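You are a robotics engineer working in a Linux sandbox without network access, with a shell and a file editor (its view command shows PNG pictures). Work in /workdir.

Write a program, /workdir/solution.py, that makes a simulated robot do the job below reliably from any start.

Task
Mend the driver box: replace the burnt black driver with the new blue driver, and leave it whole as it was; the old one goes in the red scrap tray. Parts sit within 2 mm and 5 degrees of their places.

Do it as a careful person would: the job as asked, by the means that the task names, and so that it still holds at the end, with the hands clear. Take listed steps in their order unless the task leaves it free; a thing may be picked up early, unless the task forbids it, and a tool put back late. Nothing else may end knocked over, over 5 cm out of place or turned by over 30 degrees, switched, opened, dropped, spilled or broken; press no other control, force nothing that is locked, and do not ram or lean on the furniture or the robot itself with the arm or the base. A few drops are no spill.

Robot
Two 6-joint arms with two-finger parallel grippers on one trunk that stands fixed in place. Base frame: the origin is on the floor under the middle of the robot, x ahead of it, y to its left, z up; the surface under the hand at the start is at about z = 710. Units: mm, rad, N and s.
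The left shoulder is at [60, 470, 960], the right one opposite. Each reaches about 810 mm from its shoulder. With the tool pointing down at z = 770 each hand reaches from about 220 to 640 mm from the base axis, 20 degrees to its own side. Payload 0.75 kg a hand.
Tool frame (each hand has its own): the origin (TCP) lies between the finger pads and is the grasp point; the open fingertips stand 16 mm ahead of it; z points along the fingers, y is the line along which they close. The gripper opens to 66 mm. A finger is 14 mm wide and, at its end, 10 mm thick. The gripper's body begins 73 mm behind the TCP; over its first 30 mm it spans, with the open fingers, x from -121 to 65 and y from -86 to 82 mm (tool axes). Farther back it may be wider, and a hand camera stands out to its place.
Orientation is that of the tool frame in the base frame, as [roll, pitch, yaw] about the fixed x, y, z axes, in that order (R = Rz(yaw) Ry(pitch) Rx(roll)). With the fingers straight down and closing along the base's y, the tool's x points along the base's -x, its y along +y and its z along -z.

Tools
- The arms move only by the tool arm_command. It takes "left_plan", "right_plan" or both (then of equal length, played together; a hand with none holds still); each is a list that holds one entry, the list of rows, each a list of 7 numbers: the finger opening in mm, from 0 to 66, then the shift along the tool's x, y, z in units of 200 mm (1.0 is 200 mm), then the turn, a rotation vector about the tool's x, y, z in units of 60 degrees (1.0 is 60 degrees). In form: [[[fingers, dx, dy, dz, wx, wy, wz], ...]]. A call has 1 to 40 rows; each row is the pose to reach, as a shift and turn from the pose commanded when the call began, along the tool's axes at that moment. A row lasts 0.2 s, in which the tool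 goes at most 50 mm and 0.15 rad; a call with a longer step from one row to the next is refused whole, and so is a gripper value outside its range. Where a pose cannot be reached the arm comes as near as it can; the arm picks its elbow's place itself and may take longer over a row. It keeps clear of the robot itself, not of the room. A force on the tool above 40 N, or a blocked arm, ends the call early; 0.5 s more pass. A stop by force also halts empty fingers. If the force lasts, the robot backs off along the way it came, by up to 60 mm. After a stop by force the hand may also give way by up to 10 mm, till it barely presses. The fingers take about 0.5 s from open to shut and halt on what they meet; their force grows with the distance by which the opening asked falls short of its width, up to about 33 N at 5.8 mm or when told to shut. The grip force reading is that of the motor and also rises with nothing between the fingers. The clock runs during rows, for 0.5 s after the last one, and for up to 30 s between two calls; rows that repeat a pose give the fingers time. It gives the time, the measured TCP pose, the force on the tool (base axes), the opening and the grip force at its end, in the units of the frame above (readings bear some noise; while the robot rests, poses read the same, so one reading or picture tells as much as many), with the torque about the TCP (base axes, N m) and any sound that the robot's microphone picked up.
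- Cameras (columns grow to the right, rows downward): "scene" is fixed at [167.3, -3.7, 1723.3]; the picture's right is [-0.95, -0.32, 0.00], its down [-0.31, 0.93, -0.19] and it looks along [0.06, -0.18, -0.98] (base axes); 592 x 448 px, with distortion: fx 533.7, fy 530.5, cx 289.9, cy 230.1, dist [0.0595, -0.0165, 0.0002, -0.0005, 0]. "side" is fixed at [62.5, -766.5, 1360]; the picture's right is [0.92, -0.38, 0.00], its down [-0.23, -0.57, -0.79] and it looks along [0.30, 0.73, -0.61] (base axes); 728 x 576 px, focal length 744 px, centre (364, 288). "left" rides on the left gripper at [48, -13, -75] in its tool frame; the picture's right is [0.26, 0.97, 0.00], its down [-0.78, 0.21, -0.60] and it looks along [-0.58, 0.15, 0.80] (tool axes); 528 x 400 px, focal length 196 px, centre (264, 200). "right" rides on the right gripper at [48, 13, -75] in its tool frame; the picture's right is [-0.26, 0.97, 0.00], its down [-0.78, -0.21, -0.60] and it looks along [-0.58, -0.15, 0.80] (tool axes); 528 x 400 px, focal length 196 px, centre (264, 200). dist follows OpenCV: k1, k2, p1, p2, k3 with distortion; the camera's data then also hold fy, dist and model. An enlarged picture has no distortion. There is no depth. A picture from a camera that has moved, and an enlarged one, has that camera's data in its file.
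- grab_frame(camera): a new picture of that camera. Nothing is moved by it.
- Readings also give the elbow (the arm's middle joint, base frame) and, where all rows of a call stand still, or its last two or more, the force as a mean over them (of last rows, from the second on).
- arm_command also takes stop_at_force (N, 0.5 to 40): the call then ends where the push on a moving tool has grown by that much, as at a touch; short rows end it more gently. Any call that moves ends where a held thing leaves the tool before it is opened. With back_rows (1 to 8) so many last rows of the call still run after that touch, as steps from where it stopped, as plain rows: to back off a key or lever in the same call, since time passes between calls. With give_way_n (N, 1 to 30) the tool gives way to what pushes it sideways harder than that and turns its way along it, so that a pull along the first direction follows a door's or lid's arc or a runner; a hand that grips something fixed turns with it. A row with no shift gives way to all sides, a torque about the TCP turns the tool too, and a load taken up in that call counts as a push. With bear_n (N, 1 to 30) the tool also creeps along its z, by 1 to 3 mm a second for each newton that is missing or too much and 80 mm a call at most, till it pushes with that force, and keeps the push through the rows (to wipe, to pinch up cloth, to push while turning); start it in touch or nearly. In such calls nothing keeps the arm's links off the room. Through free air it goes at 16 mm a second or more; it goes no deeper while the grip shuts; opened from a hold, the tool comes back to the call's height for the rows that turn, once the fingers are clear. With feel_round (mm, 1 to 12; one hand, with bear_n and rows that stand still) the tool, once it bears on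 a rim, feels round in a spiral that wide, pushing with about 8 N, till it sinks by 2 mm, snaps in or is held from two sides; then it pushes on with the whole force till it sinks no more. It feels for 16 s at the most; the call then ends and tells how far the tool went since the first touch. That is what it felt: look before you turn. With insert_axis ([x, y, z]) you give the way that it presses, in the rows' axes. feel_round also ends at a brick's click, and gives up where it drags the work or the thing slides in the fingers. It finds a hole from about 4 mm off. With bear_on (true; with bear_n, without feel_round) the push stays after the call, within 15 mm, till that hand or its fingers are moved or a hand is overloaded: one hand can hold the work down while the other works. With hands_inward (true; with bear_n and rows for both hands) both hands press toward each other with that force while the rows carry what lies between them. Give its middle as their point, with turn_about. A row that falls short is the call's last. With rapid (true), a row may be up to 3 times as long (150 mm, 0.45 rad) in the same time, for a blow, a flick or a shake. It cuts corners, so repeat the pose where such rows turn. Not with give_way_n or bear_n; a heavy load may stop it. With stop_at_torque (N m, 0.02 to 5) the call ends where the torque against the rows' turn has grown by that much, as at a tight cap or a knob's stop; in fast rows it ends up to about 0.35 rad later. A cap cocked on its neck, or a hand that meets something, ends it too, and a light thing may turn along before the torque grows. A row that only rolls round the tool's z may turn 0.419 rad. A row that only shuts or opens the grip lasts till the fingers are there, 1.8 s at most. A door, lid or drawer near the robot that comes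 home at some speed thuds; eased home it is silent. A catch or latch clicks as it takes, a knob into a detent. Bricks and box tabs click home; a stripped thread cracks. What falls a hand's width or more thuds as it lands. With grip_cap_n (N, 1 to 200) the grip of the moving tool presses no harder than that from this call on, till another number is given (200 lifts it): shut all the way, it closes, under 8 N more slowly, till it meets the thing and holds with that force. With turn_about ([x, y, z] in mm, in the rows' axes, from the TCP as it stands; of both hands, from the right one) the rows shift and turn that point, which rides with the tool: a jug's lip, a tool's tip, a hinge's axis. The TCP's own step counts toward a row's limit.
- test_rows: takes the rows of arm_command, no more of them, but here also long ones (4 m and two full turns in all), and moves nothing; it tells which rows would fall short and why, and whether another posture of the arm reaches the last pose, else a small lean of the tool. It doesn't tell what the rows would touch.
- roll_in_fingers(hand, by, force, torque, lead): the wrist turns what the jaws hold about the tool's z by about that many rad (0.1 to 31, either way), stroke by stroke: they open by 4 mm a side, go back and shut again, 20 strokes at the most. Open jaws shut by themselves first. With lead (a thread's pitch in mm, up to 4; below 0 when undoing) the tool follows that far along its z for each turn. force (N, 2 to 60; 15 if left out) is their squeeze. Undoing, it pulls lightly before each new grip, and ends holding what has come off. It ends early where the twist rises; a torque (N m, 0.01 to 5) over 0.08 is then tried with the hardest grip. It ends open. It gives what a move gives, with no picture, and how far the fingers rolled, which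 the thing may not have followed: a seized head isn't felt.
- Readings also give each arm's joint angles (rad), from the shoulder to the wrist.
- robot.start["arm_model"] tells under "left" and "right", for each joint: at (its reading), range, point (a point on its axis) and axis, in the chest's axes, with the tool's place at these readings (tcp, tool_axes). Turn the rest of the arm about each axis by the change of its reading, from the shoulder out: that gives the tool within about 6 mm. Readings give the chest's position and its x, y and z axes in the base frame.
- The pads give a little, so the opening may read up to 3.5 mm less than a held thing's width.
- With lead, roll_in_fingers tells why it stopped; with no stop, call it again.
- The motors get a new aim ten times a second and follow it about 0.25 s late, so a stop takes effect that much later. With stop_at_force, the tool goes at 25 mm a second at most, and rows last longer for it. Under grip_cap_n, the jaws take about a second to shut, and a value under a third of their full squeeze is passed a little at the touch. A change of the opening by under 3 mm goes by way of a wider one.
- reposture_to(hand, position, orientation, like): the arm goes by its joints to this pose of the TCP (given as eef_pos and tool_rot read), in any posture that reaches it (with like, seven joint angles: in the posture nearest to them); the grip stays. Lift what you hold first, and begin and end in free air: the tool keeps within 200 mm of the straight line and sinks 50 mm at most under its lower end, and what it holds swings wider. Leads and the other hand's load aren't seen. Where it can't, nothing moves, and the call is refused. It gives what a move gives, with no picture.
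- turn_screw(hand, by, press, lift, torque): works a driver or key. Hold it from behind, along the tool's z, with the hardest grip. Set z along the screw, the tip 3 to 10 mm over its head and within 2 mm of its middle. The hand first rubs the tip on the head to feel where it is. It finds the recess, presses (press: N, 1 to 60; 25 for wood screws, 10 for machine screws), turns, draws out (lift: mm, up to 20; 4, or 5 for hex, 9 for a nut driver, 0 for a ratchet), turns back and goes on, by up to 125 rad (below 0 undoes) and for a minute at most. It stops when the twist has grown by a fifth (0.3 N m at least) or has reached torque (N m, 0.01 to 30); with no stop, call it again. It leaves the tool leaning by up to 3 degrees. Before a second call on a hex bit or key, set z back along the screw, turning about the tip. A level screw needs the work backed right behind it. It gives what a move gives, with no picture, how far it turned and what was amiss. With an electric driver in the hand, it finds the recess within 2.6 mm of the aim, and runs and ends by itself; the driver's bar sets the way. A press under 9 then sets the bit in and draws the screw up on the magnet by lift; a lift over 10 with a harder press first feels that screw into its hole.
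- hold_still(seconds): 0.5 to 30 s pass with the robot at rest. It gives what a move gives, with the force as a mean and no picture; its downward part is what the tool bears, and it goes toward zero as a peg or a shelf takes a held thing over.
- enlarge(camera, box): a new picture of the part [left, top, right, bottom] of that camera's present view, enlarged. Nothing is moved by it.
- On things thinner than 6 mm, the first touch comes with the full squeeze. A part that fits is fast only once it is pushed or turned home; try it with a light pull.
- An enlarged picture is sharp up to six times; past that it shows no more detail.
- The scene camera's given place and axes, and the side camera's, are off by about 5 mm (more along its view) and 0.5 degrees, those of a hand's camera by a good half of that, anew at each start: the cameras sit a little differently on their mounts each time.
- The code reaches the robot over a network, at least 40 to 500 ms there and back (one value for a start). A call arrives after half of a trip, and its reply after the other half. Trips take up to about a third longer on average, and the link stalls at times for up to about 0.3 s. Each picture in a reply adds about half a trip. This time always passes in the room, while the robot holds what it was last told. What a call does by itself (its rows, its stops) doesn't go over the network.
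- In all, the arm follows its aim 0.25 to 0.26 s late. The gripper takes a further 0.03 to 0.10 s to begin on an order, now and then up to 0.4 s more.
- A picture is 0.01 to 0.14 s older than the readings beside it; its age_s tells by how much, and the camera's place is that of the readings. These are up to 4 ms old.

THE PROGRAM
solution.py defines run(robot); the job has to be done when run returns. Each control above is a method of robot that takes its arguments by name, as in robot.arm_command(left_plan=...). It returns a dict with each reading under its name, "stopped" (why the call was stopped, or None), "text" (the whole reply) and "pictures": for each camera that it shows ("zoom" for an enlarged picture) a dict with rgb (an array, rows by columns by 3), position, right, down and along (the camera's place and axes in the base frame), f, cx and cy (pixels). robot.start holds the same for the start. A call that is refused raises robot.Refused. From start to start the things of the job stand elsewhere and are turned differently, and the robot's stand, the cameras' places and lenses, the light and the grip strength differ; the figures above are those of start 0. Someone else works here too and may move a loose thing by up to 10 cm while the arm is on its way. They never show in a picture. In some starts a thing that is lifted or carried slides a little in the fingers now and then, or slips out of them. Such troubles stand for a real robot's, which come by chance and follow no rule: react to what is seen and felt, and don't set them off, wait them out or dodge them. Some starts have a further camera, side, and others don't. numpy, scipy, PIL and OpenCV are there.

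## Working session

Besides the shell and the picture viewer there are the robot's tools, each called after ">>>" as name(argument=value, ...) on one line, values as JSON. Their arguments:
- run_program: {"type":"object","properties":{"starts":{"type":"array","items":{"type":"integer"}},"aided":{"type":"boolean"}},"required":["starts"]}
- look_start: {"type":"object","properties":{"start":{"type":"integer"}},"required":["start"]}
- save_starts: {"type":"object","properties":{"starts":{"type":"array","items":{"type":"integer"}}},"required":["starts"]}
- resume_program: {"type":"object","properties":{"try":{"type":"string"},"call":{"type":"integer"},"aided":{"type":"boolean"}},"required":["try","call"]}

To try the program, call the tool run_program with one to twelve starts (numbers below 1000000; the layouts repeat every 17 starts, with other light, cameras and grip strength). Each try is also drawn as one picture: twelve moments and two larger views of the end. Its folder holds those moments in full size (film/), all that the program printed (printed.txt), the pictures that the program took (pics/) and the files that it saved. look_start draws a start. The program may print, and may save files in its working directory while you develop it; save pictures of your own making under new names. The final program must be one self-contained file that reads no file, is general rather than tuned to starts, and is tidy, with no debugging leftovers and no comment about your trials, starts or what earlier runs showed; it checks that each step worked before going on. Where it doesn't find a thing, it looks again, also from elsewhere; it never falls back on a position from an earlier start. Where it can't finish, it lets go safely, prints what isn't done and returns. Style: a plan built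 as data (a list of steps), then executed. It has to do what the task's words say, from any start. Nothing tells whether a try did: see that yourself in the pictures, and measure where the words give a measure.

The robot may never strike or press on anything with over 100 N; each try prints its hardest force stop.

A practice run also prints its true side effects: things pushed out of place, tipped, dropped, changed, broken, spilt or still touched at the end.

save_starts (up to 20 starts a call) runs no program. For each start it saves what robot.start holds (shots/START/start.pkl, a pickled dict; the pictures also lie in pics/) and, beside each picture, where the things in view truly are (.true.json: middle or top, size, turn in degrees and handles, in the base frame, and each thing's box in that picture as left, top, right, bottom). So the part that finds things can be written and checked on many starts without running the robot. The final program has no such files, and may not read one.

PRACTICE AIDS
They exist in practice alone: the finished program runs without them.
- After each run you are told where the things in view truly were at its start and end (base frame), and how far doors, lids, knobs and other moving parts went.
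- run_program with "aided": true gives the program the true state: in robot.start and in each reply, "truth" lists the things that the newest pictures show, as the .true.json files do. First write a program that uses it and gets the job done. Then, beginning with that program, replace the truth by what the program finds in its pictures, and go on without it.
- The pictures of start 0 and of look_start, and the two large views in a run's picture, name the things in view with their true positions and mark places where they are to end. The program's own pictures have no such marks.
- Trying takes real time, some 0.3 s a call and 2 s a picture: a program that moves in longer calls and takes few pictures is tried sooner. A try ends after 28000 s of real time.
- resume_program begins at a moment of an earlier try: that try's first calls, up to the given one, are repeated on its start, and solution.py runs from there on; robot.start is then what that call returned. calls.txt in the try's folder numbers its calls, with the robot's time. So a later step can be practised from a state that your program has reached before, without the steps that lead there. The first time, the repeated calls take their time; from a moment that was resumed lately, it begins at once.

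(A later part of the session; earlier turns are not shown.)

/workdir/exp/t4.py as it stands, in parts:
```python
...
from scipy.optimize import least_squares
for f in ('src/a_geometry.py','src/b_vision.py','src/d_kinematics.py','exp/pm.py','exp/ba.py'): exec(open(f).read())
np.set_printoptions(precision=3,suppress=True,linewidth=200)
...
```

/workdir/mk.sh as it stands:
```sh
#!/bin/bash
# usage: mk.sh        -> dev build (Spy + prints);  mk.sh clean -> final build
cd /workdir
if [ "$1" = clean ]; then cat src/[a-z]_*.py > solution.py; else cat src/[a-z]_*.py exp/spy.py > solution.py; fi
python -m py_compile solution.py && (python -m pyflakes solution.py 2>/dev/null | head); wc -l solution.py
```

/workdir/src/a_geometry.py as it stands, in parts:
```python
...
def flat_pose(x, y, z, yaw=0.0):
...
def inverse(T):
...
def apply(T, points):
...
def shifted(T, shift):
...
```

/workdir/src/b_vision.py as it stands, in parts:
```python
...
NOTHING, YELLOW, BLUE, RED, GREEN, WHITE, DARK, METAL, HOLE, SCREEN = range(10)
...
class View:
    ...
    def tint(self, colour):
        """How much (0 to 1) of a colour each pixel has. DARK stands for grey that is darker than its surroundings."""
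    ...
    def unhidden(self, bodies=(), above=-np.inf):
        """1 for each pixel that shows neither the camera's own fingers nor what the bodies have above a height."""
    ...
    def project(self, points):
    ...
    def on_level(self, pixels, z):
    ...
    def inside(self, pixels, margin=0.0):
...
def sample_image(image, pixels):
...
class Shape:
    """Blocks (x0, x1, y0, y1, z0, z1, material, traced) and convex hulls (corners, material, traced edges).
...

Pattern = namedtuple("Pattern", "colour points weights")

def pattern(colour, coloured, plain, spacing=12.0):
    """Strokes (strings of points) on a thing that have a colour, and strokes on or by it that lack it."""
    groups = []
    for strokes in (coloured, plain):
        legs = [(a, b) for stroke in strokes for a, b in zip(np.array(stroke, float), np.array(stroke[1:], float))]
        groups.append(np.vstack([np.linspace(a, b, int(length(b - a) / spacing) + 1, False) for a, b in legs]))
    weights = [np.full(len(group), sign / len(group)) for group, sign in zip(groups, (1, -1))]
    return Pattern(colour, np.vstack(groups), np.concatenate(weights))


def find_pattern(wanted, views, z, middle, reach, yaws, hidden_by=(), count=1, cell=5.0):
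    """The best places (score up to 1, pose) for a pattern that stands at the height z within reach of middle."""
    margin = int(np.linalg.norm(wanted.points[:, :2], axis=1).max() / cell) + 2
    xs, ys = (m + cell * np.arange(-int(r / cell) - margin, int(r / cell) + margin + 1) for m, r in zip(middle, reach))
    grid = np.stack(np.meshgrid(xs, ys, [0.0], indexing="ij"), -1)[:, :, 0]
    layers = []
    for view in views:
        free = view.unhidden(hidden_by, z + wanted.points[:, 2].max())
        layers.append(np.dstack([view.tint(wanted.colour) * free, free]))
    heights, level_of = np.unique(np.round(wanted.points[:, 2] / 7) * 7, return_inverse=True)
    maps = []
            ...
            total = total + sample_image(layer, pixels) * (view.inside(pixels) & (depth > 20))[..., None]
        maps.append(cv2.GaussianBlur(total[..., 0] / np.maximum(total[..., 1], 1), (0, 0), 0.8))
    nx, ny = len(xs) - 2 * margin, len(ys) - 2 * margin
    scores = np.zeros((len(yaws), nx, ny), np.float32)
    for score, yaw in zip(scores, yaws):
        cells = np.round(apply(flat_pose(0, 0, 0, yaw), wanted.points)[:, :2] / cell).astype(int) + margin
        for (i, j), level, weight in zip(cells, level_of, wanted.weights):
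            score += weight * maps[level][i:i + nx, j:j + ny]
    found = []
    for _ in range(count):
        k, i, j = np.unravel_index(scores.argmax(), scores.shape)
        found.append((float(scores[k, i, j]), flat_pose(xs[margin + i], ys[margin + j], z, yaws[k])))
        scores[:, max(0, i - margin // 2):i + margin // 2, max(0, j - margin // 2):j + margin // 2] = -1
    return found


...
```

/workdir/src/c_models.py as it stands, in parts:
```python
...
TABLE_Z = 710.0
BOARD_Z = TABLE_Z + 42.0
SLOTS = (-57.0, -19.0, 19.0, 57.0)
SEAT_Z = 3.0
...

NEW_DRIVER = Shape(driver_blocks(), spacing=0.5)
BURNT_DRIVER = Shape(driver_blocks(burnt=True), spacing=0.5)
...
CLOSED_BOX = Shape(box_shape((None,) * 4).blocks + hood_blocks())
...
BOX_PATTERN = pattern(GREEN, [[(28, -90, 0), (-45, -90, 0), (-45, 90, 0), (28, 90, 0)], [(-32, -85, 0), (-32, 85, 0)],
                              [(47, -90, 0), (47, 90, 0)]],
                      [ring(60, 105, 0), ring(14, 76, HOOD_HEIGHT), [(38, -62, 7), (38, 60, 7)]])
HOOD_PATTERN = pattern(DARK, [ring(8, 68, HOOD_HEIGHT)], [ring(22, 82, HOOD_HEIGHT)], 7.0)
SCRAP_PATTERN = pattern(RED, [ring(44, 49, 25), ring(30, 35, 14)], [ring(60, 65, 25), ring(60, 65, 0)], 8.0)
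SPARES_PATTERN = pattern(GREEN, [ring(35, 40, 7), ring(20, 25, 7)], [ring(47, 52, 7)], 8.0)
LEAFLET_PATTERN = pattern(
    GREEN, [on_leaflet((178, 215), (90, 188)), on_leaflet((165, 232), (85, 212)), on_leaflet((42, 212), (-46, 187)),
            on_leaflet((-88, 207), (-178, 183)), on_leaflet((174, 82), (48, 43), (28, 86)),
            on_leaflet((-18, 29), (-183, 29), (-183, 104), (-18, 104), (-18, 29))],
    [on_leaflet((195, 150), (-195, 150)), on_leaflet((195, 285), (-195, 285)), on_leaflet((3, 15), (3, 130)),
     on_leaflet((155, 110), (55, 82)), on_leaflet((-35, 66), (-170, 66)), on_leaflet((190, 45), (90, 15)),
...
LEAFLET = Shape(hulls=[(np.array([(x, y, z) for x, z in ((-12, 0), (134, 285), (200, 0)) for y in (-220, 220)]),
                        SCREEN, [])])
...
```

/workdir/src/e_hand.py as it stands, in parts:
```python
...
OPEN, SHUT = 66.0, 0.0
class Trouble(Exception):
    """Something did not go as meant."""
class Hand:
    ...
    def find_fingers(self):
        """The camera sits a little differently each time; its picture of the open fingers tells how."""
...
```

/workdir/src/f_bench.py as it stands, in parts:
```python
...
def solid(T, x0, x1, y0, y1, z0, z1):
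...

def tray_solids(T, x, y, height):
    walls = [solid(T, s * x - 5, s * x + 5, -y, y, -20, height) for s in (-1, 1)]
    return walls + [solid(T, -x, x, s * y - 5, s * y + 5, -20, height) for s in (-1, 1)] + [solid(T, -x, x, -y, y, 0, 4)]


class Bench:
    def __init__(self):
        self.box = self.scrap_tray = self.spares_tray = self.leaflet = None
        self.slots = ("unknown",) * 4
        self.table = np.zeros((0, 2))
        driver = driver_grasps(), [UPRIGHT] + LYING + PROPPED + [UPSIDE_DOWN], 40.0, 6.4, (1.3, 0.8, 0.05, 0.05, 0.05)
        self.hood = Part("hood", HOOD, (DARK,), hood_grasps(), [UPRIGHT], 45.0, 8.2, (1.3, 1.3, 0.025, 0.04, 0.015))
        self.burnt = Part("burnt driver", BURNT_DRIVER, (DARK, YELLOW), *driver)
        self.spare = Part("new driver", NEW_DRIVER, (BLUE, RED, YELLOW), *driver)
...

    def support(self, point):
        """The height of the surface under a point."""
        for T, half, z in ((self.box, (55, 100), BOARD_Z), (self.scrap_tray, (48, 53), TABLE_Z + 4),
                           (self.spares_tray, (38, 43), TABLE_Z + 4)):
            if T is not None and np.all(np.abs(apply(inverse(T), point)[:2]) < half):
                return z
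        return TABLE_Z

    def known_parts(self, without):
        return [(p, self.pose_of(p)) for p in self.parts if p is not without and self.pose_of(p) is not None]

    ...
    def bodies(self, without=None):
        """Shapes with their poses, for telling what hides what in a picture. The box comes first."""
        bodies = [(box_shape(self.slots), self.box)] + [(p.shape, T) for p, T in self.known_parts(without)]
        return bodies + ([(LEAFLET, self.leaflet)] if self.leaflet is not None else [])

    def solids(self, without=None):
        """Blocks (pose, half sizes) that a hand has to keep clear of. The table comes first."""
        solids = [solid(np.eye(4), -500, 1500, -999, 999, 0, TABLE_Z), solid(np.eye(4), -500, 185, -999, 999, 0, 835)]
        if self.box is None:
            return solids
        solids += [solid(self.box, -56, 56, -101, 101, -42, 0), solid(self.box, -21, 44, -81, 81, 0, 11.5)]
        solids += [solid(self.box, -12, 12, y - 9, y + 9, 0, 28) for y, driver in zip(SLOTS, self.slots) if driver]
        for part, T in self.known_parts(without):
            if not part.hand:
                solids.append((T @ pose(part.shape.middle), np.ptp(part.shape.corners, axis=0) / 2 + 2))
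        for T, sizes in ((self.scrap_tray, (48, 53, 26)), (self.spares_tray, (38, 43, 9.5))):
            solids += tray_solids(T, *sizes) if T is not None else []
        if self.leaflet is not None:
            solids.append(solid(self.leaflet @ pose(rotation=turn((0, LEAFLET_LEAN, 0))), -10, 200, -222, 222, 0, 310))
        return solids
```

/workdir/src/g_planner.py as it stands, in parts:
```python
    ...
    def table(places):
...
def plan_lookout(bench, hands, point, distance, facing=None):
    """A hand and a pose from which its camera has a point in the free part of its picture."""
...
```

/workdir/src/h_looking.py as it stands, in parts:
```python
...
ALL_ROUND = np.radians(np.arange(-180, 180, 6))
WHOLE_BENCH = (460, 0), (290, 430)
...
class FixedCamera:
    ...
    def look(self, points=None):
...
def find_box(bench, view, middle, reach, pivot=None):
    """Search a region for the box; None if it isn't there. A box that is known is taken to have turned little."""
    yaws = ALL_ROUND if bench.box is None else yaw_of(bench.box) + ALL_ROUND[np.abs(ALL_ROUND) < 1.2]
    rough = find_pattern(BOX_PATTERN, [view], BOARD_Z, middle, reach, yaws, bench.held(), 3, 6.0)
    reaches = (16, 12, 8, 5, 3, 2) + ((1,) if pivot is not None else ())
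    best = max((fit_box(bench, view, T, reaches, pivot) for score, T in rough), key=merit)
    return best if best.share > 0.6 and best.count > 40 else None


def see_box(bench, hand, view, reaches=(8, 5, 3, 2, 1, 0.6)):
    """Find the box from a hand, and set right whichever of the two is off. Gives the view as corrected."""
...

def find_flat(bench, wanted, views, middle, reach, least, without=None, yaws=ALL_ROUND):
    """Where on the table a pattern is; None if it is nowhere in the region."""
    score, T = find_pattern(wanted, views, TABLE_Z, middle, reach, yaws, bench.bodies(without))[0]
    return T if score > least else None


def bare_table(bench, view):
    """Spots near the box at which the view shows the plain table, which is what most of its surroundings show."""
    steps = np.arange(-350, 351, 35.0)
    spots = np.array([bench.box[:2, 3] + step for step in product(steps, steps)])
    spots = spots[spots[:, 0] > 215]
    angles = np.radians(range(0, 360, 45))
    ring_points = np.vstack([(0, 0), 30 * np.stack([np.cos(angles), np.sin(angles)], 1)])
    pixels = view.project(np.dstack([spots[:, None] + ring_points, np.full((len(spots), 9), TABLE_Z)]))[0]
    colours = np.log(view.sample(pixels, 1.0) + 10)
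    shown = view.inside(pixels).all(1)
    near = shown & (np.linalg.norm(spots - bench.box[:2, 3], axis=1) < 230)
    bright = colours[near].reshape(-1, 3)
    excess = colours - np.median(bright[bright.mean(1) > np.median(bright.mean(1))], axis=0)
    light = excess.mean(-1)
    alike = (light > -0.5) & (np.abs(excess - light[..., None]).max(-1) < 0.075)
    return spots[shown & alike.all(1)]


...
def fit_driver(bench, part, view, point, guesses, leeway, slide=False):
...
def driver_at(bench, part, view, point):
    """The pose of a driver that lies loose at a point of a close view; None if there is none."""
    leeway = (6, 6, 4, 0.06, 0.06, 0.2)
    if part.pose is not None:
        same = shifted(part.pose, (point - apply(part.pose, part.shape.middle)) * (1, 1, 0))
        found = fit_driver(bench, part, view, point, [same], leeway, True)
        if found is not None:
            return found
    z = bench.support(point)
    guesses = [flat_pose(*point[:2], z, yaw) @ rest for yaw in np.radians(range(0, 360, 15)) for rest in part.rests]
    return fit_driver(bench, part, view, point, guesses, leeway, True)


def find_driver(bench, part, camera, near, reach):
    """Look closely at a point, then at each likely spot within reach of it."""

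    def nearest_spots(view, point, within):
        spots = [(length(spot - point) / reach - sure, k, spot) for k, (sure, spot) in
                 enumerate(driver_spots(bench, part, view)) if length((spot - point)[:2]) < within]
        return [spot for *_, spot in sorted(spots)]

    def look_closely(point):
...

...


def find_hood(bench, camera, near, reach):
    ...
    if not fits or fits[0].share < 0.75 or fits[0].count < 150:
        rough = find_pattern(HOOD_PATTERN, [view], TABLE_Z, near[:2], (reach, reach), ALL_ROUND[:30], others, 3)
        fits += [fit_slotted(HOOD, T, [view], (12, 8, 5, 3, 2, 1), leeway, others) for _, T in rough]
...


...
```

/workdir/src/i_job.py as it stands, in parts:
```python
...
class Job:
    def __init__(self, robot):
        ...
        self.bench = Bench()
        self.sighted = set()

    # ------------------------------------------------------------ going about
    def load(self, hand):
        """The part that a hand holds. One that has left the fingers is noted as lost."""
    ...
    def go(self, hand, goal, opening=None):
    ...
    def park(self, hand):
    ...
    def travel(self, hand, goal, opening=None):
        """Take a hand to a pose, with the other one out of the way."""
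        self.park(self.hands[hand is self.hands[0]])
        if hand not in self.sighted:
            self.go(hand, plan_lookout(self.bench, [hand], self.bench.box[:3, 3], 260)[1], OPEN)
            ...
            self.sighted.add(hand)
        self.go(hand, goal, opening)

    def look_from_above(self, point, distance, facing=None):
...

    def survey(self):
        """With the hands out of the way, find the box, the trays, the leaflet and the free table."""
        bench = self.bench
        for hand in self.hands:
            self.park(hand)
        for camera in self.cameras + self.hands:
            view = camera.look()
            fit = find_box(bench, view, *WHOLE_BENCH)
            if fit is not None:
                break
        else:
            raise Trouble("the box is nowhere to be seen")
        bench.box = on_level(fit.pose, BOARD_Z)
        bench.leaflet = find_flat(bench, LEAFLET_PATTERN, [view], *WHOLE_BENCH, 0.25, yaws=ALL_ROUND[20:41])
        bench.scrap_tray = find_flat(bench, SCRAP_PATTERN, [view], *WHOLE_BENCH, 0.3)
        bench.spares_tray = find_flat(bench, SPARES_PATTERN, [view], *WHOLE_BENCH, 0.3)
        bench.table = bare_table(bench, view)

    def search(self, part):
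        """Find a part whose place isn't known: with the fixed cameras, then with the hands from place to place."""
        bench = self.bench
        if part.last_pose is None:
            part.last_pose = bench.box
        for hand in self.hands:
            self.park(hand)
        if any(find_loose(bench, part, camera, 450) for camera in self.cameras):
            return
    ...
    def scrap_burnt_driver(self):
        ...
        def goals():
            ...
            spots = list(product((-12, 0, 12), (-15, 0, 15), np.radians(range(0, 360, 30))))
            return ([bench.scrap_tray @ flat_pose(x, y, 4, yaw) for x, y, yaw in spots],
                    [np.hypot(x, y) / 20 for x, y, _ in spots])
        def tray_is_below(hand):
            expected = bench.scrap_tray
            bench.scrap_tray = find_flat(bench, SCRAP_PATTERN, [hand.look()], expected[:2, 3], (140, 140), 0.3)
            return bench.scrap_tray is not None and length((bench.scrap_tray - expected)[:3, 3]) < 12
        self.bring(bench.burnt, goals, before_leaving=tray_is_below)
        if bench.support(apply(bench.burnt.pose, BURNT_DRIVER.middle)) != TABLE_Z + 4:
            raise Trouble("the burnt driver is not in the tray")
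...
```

View /tmp/m.png

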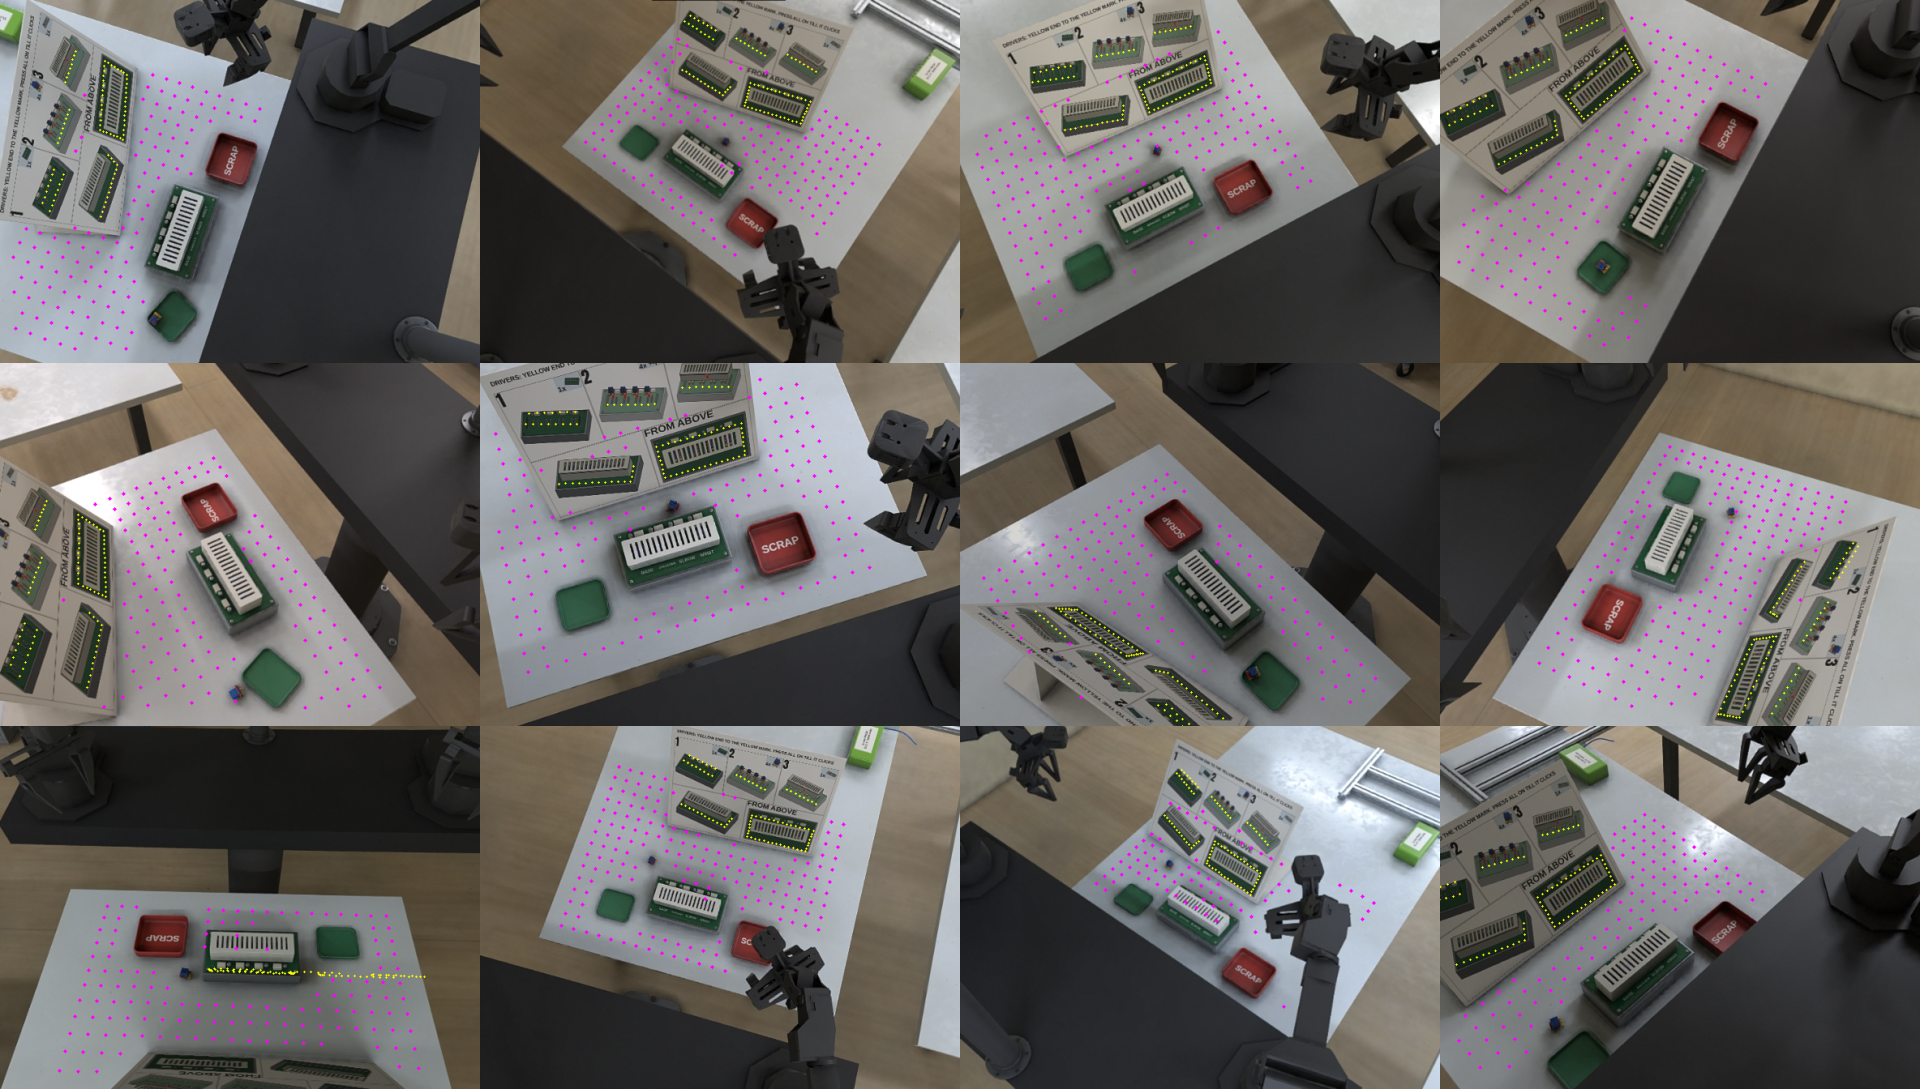

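```bash
cd /workdir; python - <<'E'
def sub(p,a,b,new):
    s=open(p).read(); i=s.index(a); j=s.index(b,i) if b else len(s); open(p,'w').write(s[:i]+new+s[j:])
def rep(p,a,b):
    s=open(p).read(); assert a in s,a; open(p,'w').write(s.replace(a,b))
sub('src/b_vision.py','def find_pattern(','    found = []','''def find_pattern(wanted, view, z, middle, reach, yaws, hidden_by=(), count=1, cell=5.0):
    """The best places (score up to 1, pose) for a pattern that stands at the height z within reach of middle."""
    margin = int(np.linalg.norm(wanted.points[:, :2], axis=1).max() / cell) + 2
    xs, ys = (m + cell * np.arange(-int(r / cell) - margin, int(r / cell) + margin + 1) for m, r in zip(middle, reach))
    grid = np.stack(np.meshgrid(xs, ys, [0.0], indexing="ij"), -1)[:, :, 0]
    free = view.unhidden(hidden_by, z + wanted.points[:, 2].min())
    layers = np.dstack([view.tint(wanted.colour) * free, free])
    heights, level_of = np.unique(np.round(wanted.points[:, 2] / 7) * 7, return_inverse=True)
    maps = []
    for height in heights:
        pixels, depth = view.project(grid + (0, 0, z + height))
        shown = np.float32(view.inside(pixels) & (depth > 20))[..., None]
        maps.append(cv2.GaussianBlur(sample_image(layers, pixels) * shown, (0, 0), 0.8))
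    nx, ny = len(xs) - 2 * margin, len(ys) - 2 * margin
    scores = np.zeros((len(yaws), nx, ny), np.float32)
    for score, yaw in zip(scores, yaws):
        cells = np.round(apply(flat_pose(0, 0, 0, yaw), wanted.points)[:, :2] / cell).astype(int) + margin
        sums = np.zeros((2, nx, ny, 2), np.float32)
        for (i, j), level, plain in zip(cells, level_of, wanted.plain):
            sums[plain] += maps[level][i:i + nx, j:j + ny]
        tinted, seen = np.moveaxis(sums / np.bincount(wanted.plain)[:, None, None, None], -1, 0)
        score += (tinted[0] / (seen[0] + 0.01) - tinted[1] / (seen[1] + 0.01)) * np.sqrt(seen.min(0))
''')
rep('src/b_vision.py','"colour points weights"','"colour points plain"')
sub('src/b_vision.py','    weights = [np.full(len(group)','\n\ndef find_pattern','''    return Pattern(colour, np.vstack(groups), np.repeat((0, 1), [len(group) for group in groups]))
''')
rep('src/c_models.py','''NEW_DRIVER = Shape(''','''def tray_shape(x, y, height):
    walls = [(s * x - 1.5, s * x + 1.5, -y, y, 0, height, METAL, False) for s in (-1, 1)]
    walls += [(-x, x, s * y - 1.5, s * y + 1.5, 0, height, METAL, False) for s in (-1, 1)]
    return Shape(walls + [(-x, x, -y, y, 0, TRAY_FLOOR, METAL, False)])


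SCRAP_TRAY = tray_shape(48.5, 53.5, 25)
SPARES_TRAY = tray_shape(38.5, 43.5, 9)
NEW_DRIVER = Shape(''')
rep('src/c_models.py','SLOTS = (','TRAY_FLOOR = 4.0\nSLOTS = (')
sub('src/f_bench.py','def tray_solids(','class Bench','')
sub('src/f_bench.py','    def support(','    def known_parts','''    def trays(self):
        trays = (SCRAP_TRAY, self.scrap_tray), (SPARES_TRAY, self.spares_tray)
        return [(shape, T) for shape, T in trays if T is not None]

    def support(self, point):
        """The height of the surface under a point."""
        if over(CLOSED_BOX, self.box, point):
            return BOARD_Z
        return TABLE_Z + TRAY_FLOOR * any(over(shape, T, point) for shape, T in self.trays())

''')
rep('src/f_bench.py','class Bench:','''def over(shape, T, point):
    return bool(np.all(np.abs(apply(inverse(T), point)[:2]) < shape.corners[-1, :2]))


class Bench:''')
rep('src/f_bench.py','return bodies + ([(LEAFLET','return bodies + self.trays() + ([(LEAFLET')
sub('src/f_bench.py','        for T, sizes in ((self.scrap_tray','        if self.leaflet is not None:\n            solids','''        for shape, T in self.trays():
            solids += [solid(T, *np.add(block[:6], (-3, 3, -3, 3, -9, 0.5))) for block in shape.blocks]
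''')
sub('src/h_looking.py','def find_flat(','def bare_table','''def find_flat(bench, wanted, views, middle, reach, yaws=ALL_ROUND[:30]):
    """Where on the table a pattern is, by the view that shows it best; None if it is nowhere in the region."""
    found = [find_pattern(wanted, view, TABLE_Z, middle, reach, yaws, bench.bodies())[0] for view in views]
    score, T = max(found, key=lambda entry: entry[0])
    return T if score > 0.35 else None


''')
rep('src/h_looking.py','find_pattern(BOX_PATTERN, [view],','find_pattern(BOX_PATTERN, view,')
rep('src/h_looking.py','find_pattern(HOOD_PATTERN, [view],','find_pattern(HOOD_PATTERN, view,')
rep('src/h_looking.py','best.share > 0.6 and best.count > 40 else None\n\n\ndef see_box','best.share > 0.55 and best.count > 30 else None\n\n\ndef see_box')
sub('src/h_looking.py','    leeway = (6, 6, 4, 0.06, 0.06, 0.2)','\n\ndef find_driver','''    z = bench.support(point)
    guesses = [flat_pose(*point[:2], z, yaw) @ rest for yaw in np.radians(range(0, 360, 15)) for rest in part.rests]
    if part.pose is not None:
        guesses.append(shifted(part.pose, (point - apply(part.pose, part.shape.middle)) * (1, 1, 0)))
    return fit_driver(bench, part, view, point, guesses, (6, 6, 4, 0.06, 0.06, 0.2), True)
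''')
sub('src/i_job.py','        if hand not in self.sighted:','        self.go(hand, goal, opening)\n','')
rep('src/i_job.py','        self.sighted = set()\n','')
sub('src/i_job.py','    def survey(','    def search(','''    def survey(self):
        """Find the box, sight each free hand on it, and find the trays, the leaflet and the bare table."""
        bench = self.bench
        for hand in self.hands:
            self.park(hand)
        for camera in self.cameras + self.hands:
            views = [camera.look()]
            fit = find_box(bench, views[0], *WHOLE_BENCH)
            if fit is not None:
                break
        else:
            raise Trouble("the box is nowhere to be seen")
        bench.box = on_level(fit.pose, BOARD_Z)
        bench.table = bare_table(bench, views[0])
        for hand in self.hands:
            if not self.load(hand):
                self.travel(hand, plan_lookout(bench, [hand], bench.box[:3, 3], 280, 0.0)[1], OPEN)
                if not hand.fingers_found:
                    hand.find_fingers()
                views.append(see_box(bench, hand, hand.look()))
        bench.scrap_tray = bench.spares_tray = bench.leaflet = None
        bench.scrap_tray = find_flat(bench, SCRAP_PATTERN, views, *WHOLE_BENCH)
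        bench.spares_tray = find_flat(bench, SPARES_PATTERN, views, *WHOLE_BENCH)
        bench.leaflet = find_flat(bench, LEAFLET_PATTERN, views, *WHOLE_BENCH, np.radians(range(-45, 46, 3)))

''')
rep('src/i_job.py','''            expected = bench.scrap_tray
            bench.scrap_tray = find_flat(bench, SCRAP_PATTERN, [hand.look()], expected[:2, 3], (140, 140), 0.3)''','''            expected, bench.scrap_tray = bench.scrap_tray, None
            bench.scrap_tray = find_flat(bench, SCRAP_PATTERN, [hand.look()], expected[:2, 3], (140, 140))''')
rep('src/i_job.py','if bench.support(apply(bench.burnt.pose, BURNT_DRIVER.middle)) != TABLE_Z + 4:','if not over(SCRAP_TRAY, bench.scrap_tray, apply(bench.burnt.pose, BURNT_DRIVER.middle)):')
rep('src/i_job.py','flat_pose(x, y, 4, yaw)','flat_pose(x, y, TRAY_FLOOR, yaw)')
E
./mk.sh
```

```text
1695 solution.py
```

>>> run_program(starts=[14], aided=true)

```text
start 14: the program ran to its end; ended at 313 s after 127 calls; force stops 0; side effects: none; picture: runs/012_start14/film.png
truly, at the start (base frame, mm): blue driver middle [405.0, -3.0, 768.0], turned -90.0 degrees; blue driver middle [405.0, -41.0, 768.0], turned -90.0 degrees; blue driver middle [463.0, 144.0, 722.0], turned -170.0 degrees; blue driver middle [405.0, -117.0, 768.0], turned -90.0 degrees; white slotted hood middle [405.0, -60.0, 770.0], turned -90.0 degrees; burnt black driver middle [405.0, -79.0, 768.0], turned -90.0 degrees; red scrap tray top [355.0, -260.0, 714.0], turned -90.0 degrees; red scrap tray middle [355.0, -260.0, 722.0], turned -90.0 degrees; stepper driver box middle [405.0, -60.0, 736.0], turned -90.0 degrees; leaflet middle [658.0, -169.0, 843.0], turned -91.0 degrees; green spares tray middle [355.0, 130.0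, 714.0], turned -90.0 degrees
truly, at the end (base frame, mm): blue driver middle [405.0, -3.0, 768.0], turned -90.0 degrees; blue driver middle [405.0, -41.0, 768.0], turned -90.0 degrees; blue driver middle [405.0, -79.0, 767.0], turned -90.0 degrees; blue driver middle [405.0, -117.0, 768.0], turned -90.0 degrees; white slotted hood middle [531.0, -229.0, 727.0], turned -91.0 degrees; burnt black driver middle [355.0, -258.0, 726.0], turned -59.0 degrees; red scrap tray top [355.0, -260.0, 714.0], turned -90.0 degrees; stepper driver box middle [405.0, -60.0, 736.0], turned -90.0 degrees; green spares tray middle [355.0, 130.0, 714.0], turned -90.0 degrees; red scrap tray middle [355.0, -260.0, 722.0], turned -90.0 degrees; leaflet middle [658.0, -169.0, 843.0], turned -91.0 degrees
1 pattern SPARES_PATTERN [('0.59', '(345 135 710 y-6 t0)')]
  119 284.1 pattern LEAFLET_PATTERN [('0.57', '(550 -165 710 y0 t0)')]
  119 284.1 pattern LEAFLET_PATTERN [('0.48', '(565 -170 710 y3 t0)')]
  119 284.1 pattern LEAFLET_PATTERN [('0.44', '(560 -170 710 y0 t0)')]
  120 292.6 move r 21 (300 -340 1020 y-130 t155) miss [-6.2 2.2 5.3 | 1.5 -1.7 -0.8] w 66.0 
  121 292.6 pattern HOOD_PATTERN [('0.51', '(514 -228 710 y-6 t0)'), ('0.51', '(179 -473 710 y-42 t0)'), ('0.50', '(189 32 710 y-6 t0)')]
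  121 292.6 hood fit 0.72 126 [5.1 2.4 -8.7 | 6.3 2.2 4.9]
  121 292.6 hood fit 0.14 21 [-16.5 -8.7 2.3 | -0.3 -0.1 -1.5]
  121 292.6 hood fit 0.14 30 [3.4 -20.2 -0.1 | 0.6 -0.0 3.0]
  121 292.6 loose hood scene True (519 -226 710 y-1 t0) [([531.0, -229.0, 727.0], -1.0, 180)]
trying to put the hood back: no hand can carry the hood from where it is
  122 292.6 pattern BOX_PATTERN [('0.49', '(394 -54 752 y-0 t0)'), ('0.33', '(460 -54 752 y6 t0)'), ('0.32', '(400 72 752 y-6 t0)')]
  122 292.6 box fit 0.90 240 [-1.1 -1.4 4.2 | 0.1 0.1 0.1]
  122 292.6 box fit 0.13 34 [-4.4 -0.5 0.2 | 0.0 0.0 -5.7]
  122 292.6 box fit 0.20 55 [-0.9 2.7 0.6 | -0.0 0.0 1.4]
  122 292.6 table spots 95
  123 300.5 move l 22 (322 -18 937 y150 t160) miss [1.7 0.8 -6.6 | 1.4 -0.2 0.0] w 66.5 
  124 300.5 box fit 0.92 199 [-2.2 1.1 0.0 | 0.5 0.7 -0.2]
  124 300.5 bias left [-9.8 4.1 -3.7 | -1.4 0.0 0.1]
  125 307.1 move l 22 (300 340 1020 y130 t155) miss [-0.8 -0.3 4.7 | -1.3 -0.7 0.4] w 66.5 
  126 312.7 move r 21 (346 -54 946 y180 t170) miss [6.2 -3.0 -13.9 | -1.9 1.1 0.6] w 66.0 
  127 312.7 box fit 0.87 174 [-0.3 0.0 0.2 | 0.1 0.1 -0.1]
  127 312.7 bias right [-12.0 12.6 -1.8 | 0.5 -1.6 3.5]
  127 312.7 pattern SCRAP_PATTERN [('0.84', '(340 -255 710 y-180 t0)')]
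  127 312.7 pattern SCRAP_PATTERN [('0.61', '(340 -245 710 y-6 t0)')]
  127 312.7 pattern SCRAP_PATTERN [('0.72', '(345 -245 710 y-180 t0)')]
  127 312.7 pattern SPARES_PATTERN [('0.82', '(345 135 710 y-6 t0)')]
  127 312.7 pattern SPARES_PATTERN [('0.54', '(345 135 710 y-6 t0)')]
  127 312.7 pattern SPARES_PATTERN [('0.58', '(345 135 710 y-6 t0)')]
  127 312.7 pattern LEAFLET_PATTERN [('0.57', '(550 -165 710 y0 t0)')]
  127 312.7 pattern LEAFLET_PATTERN [('0.52', '(560 -175 710 y3 t0)')]
  127 312.7 pattern LEAFLET_PATTERN [('0.44', '(560 -170 710 y3 t0)')]
trying to put the hood back: no hand can carry the hood from where it is
not done: put the hood back; move the hands clear
calls 127 pics 40 robot time 312.7 real 340 cpu 49
```

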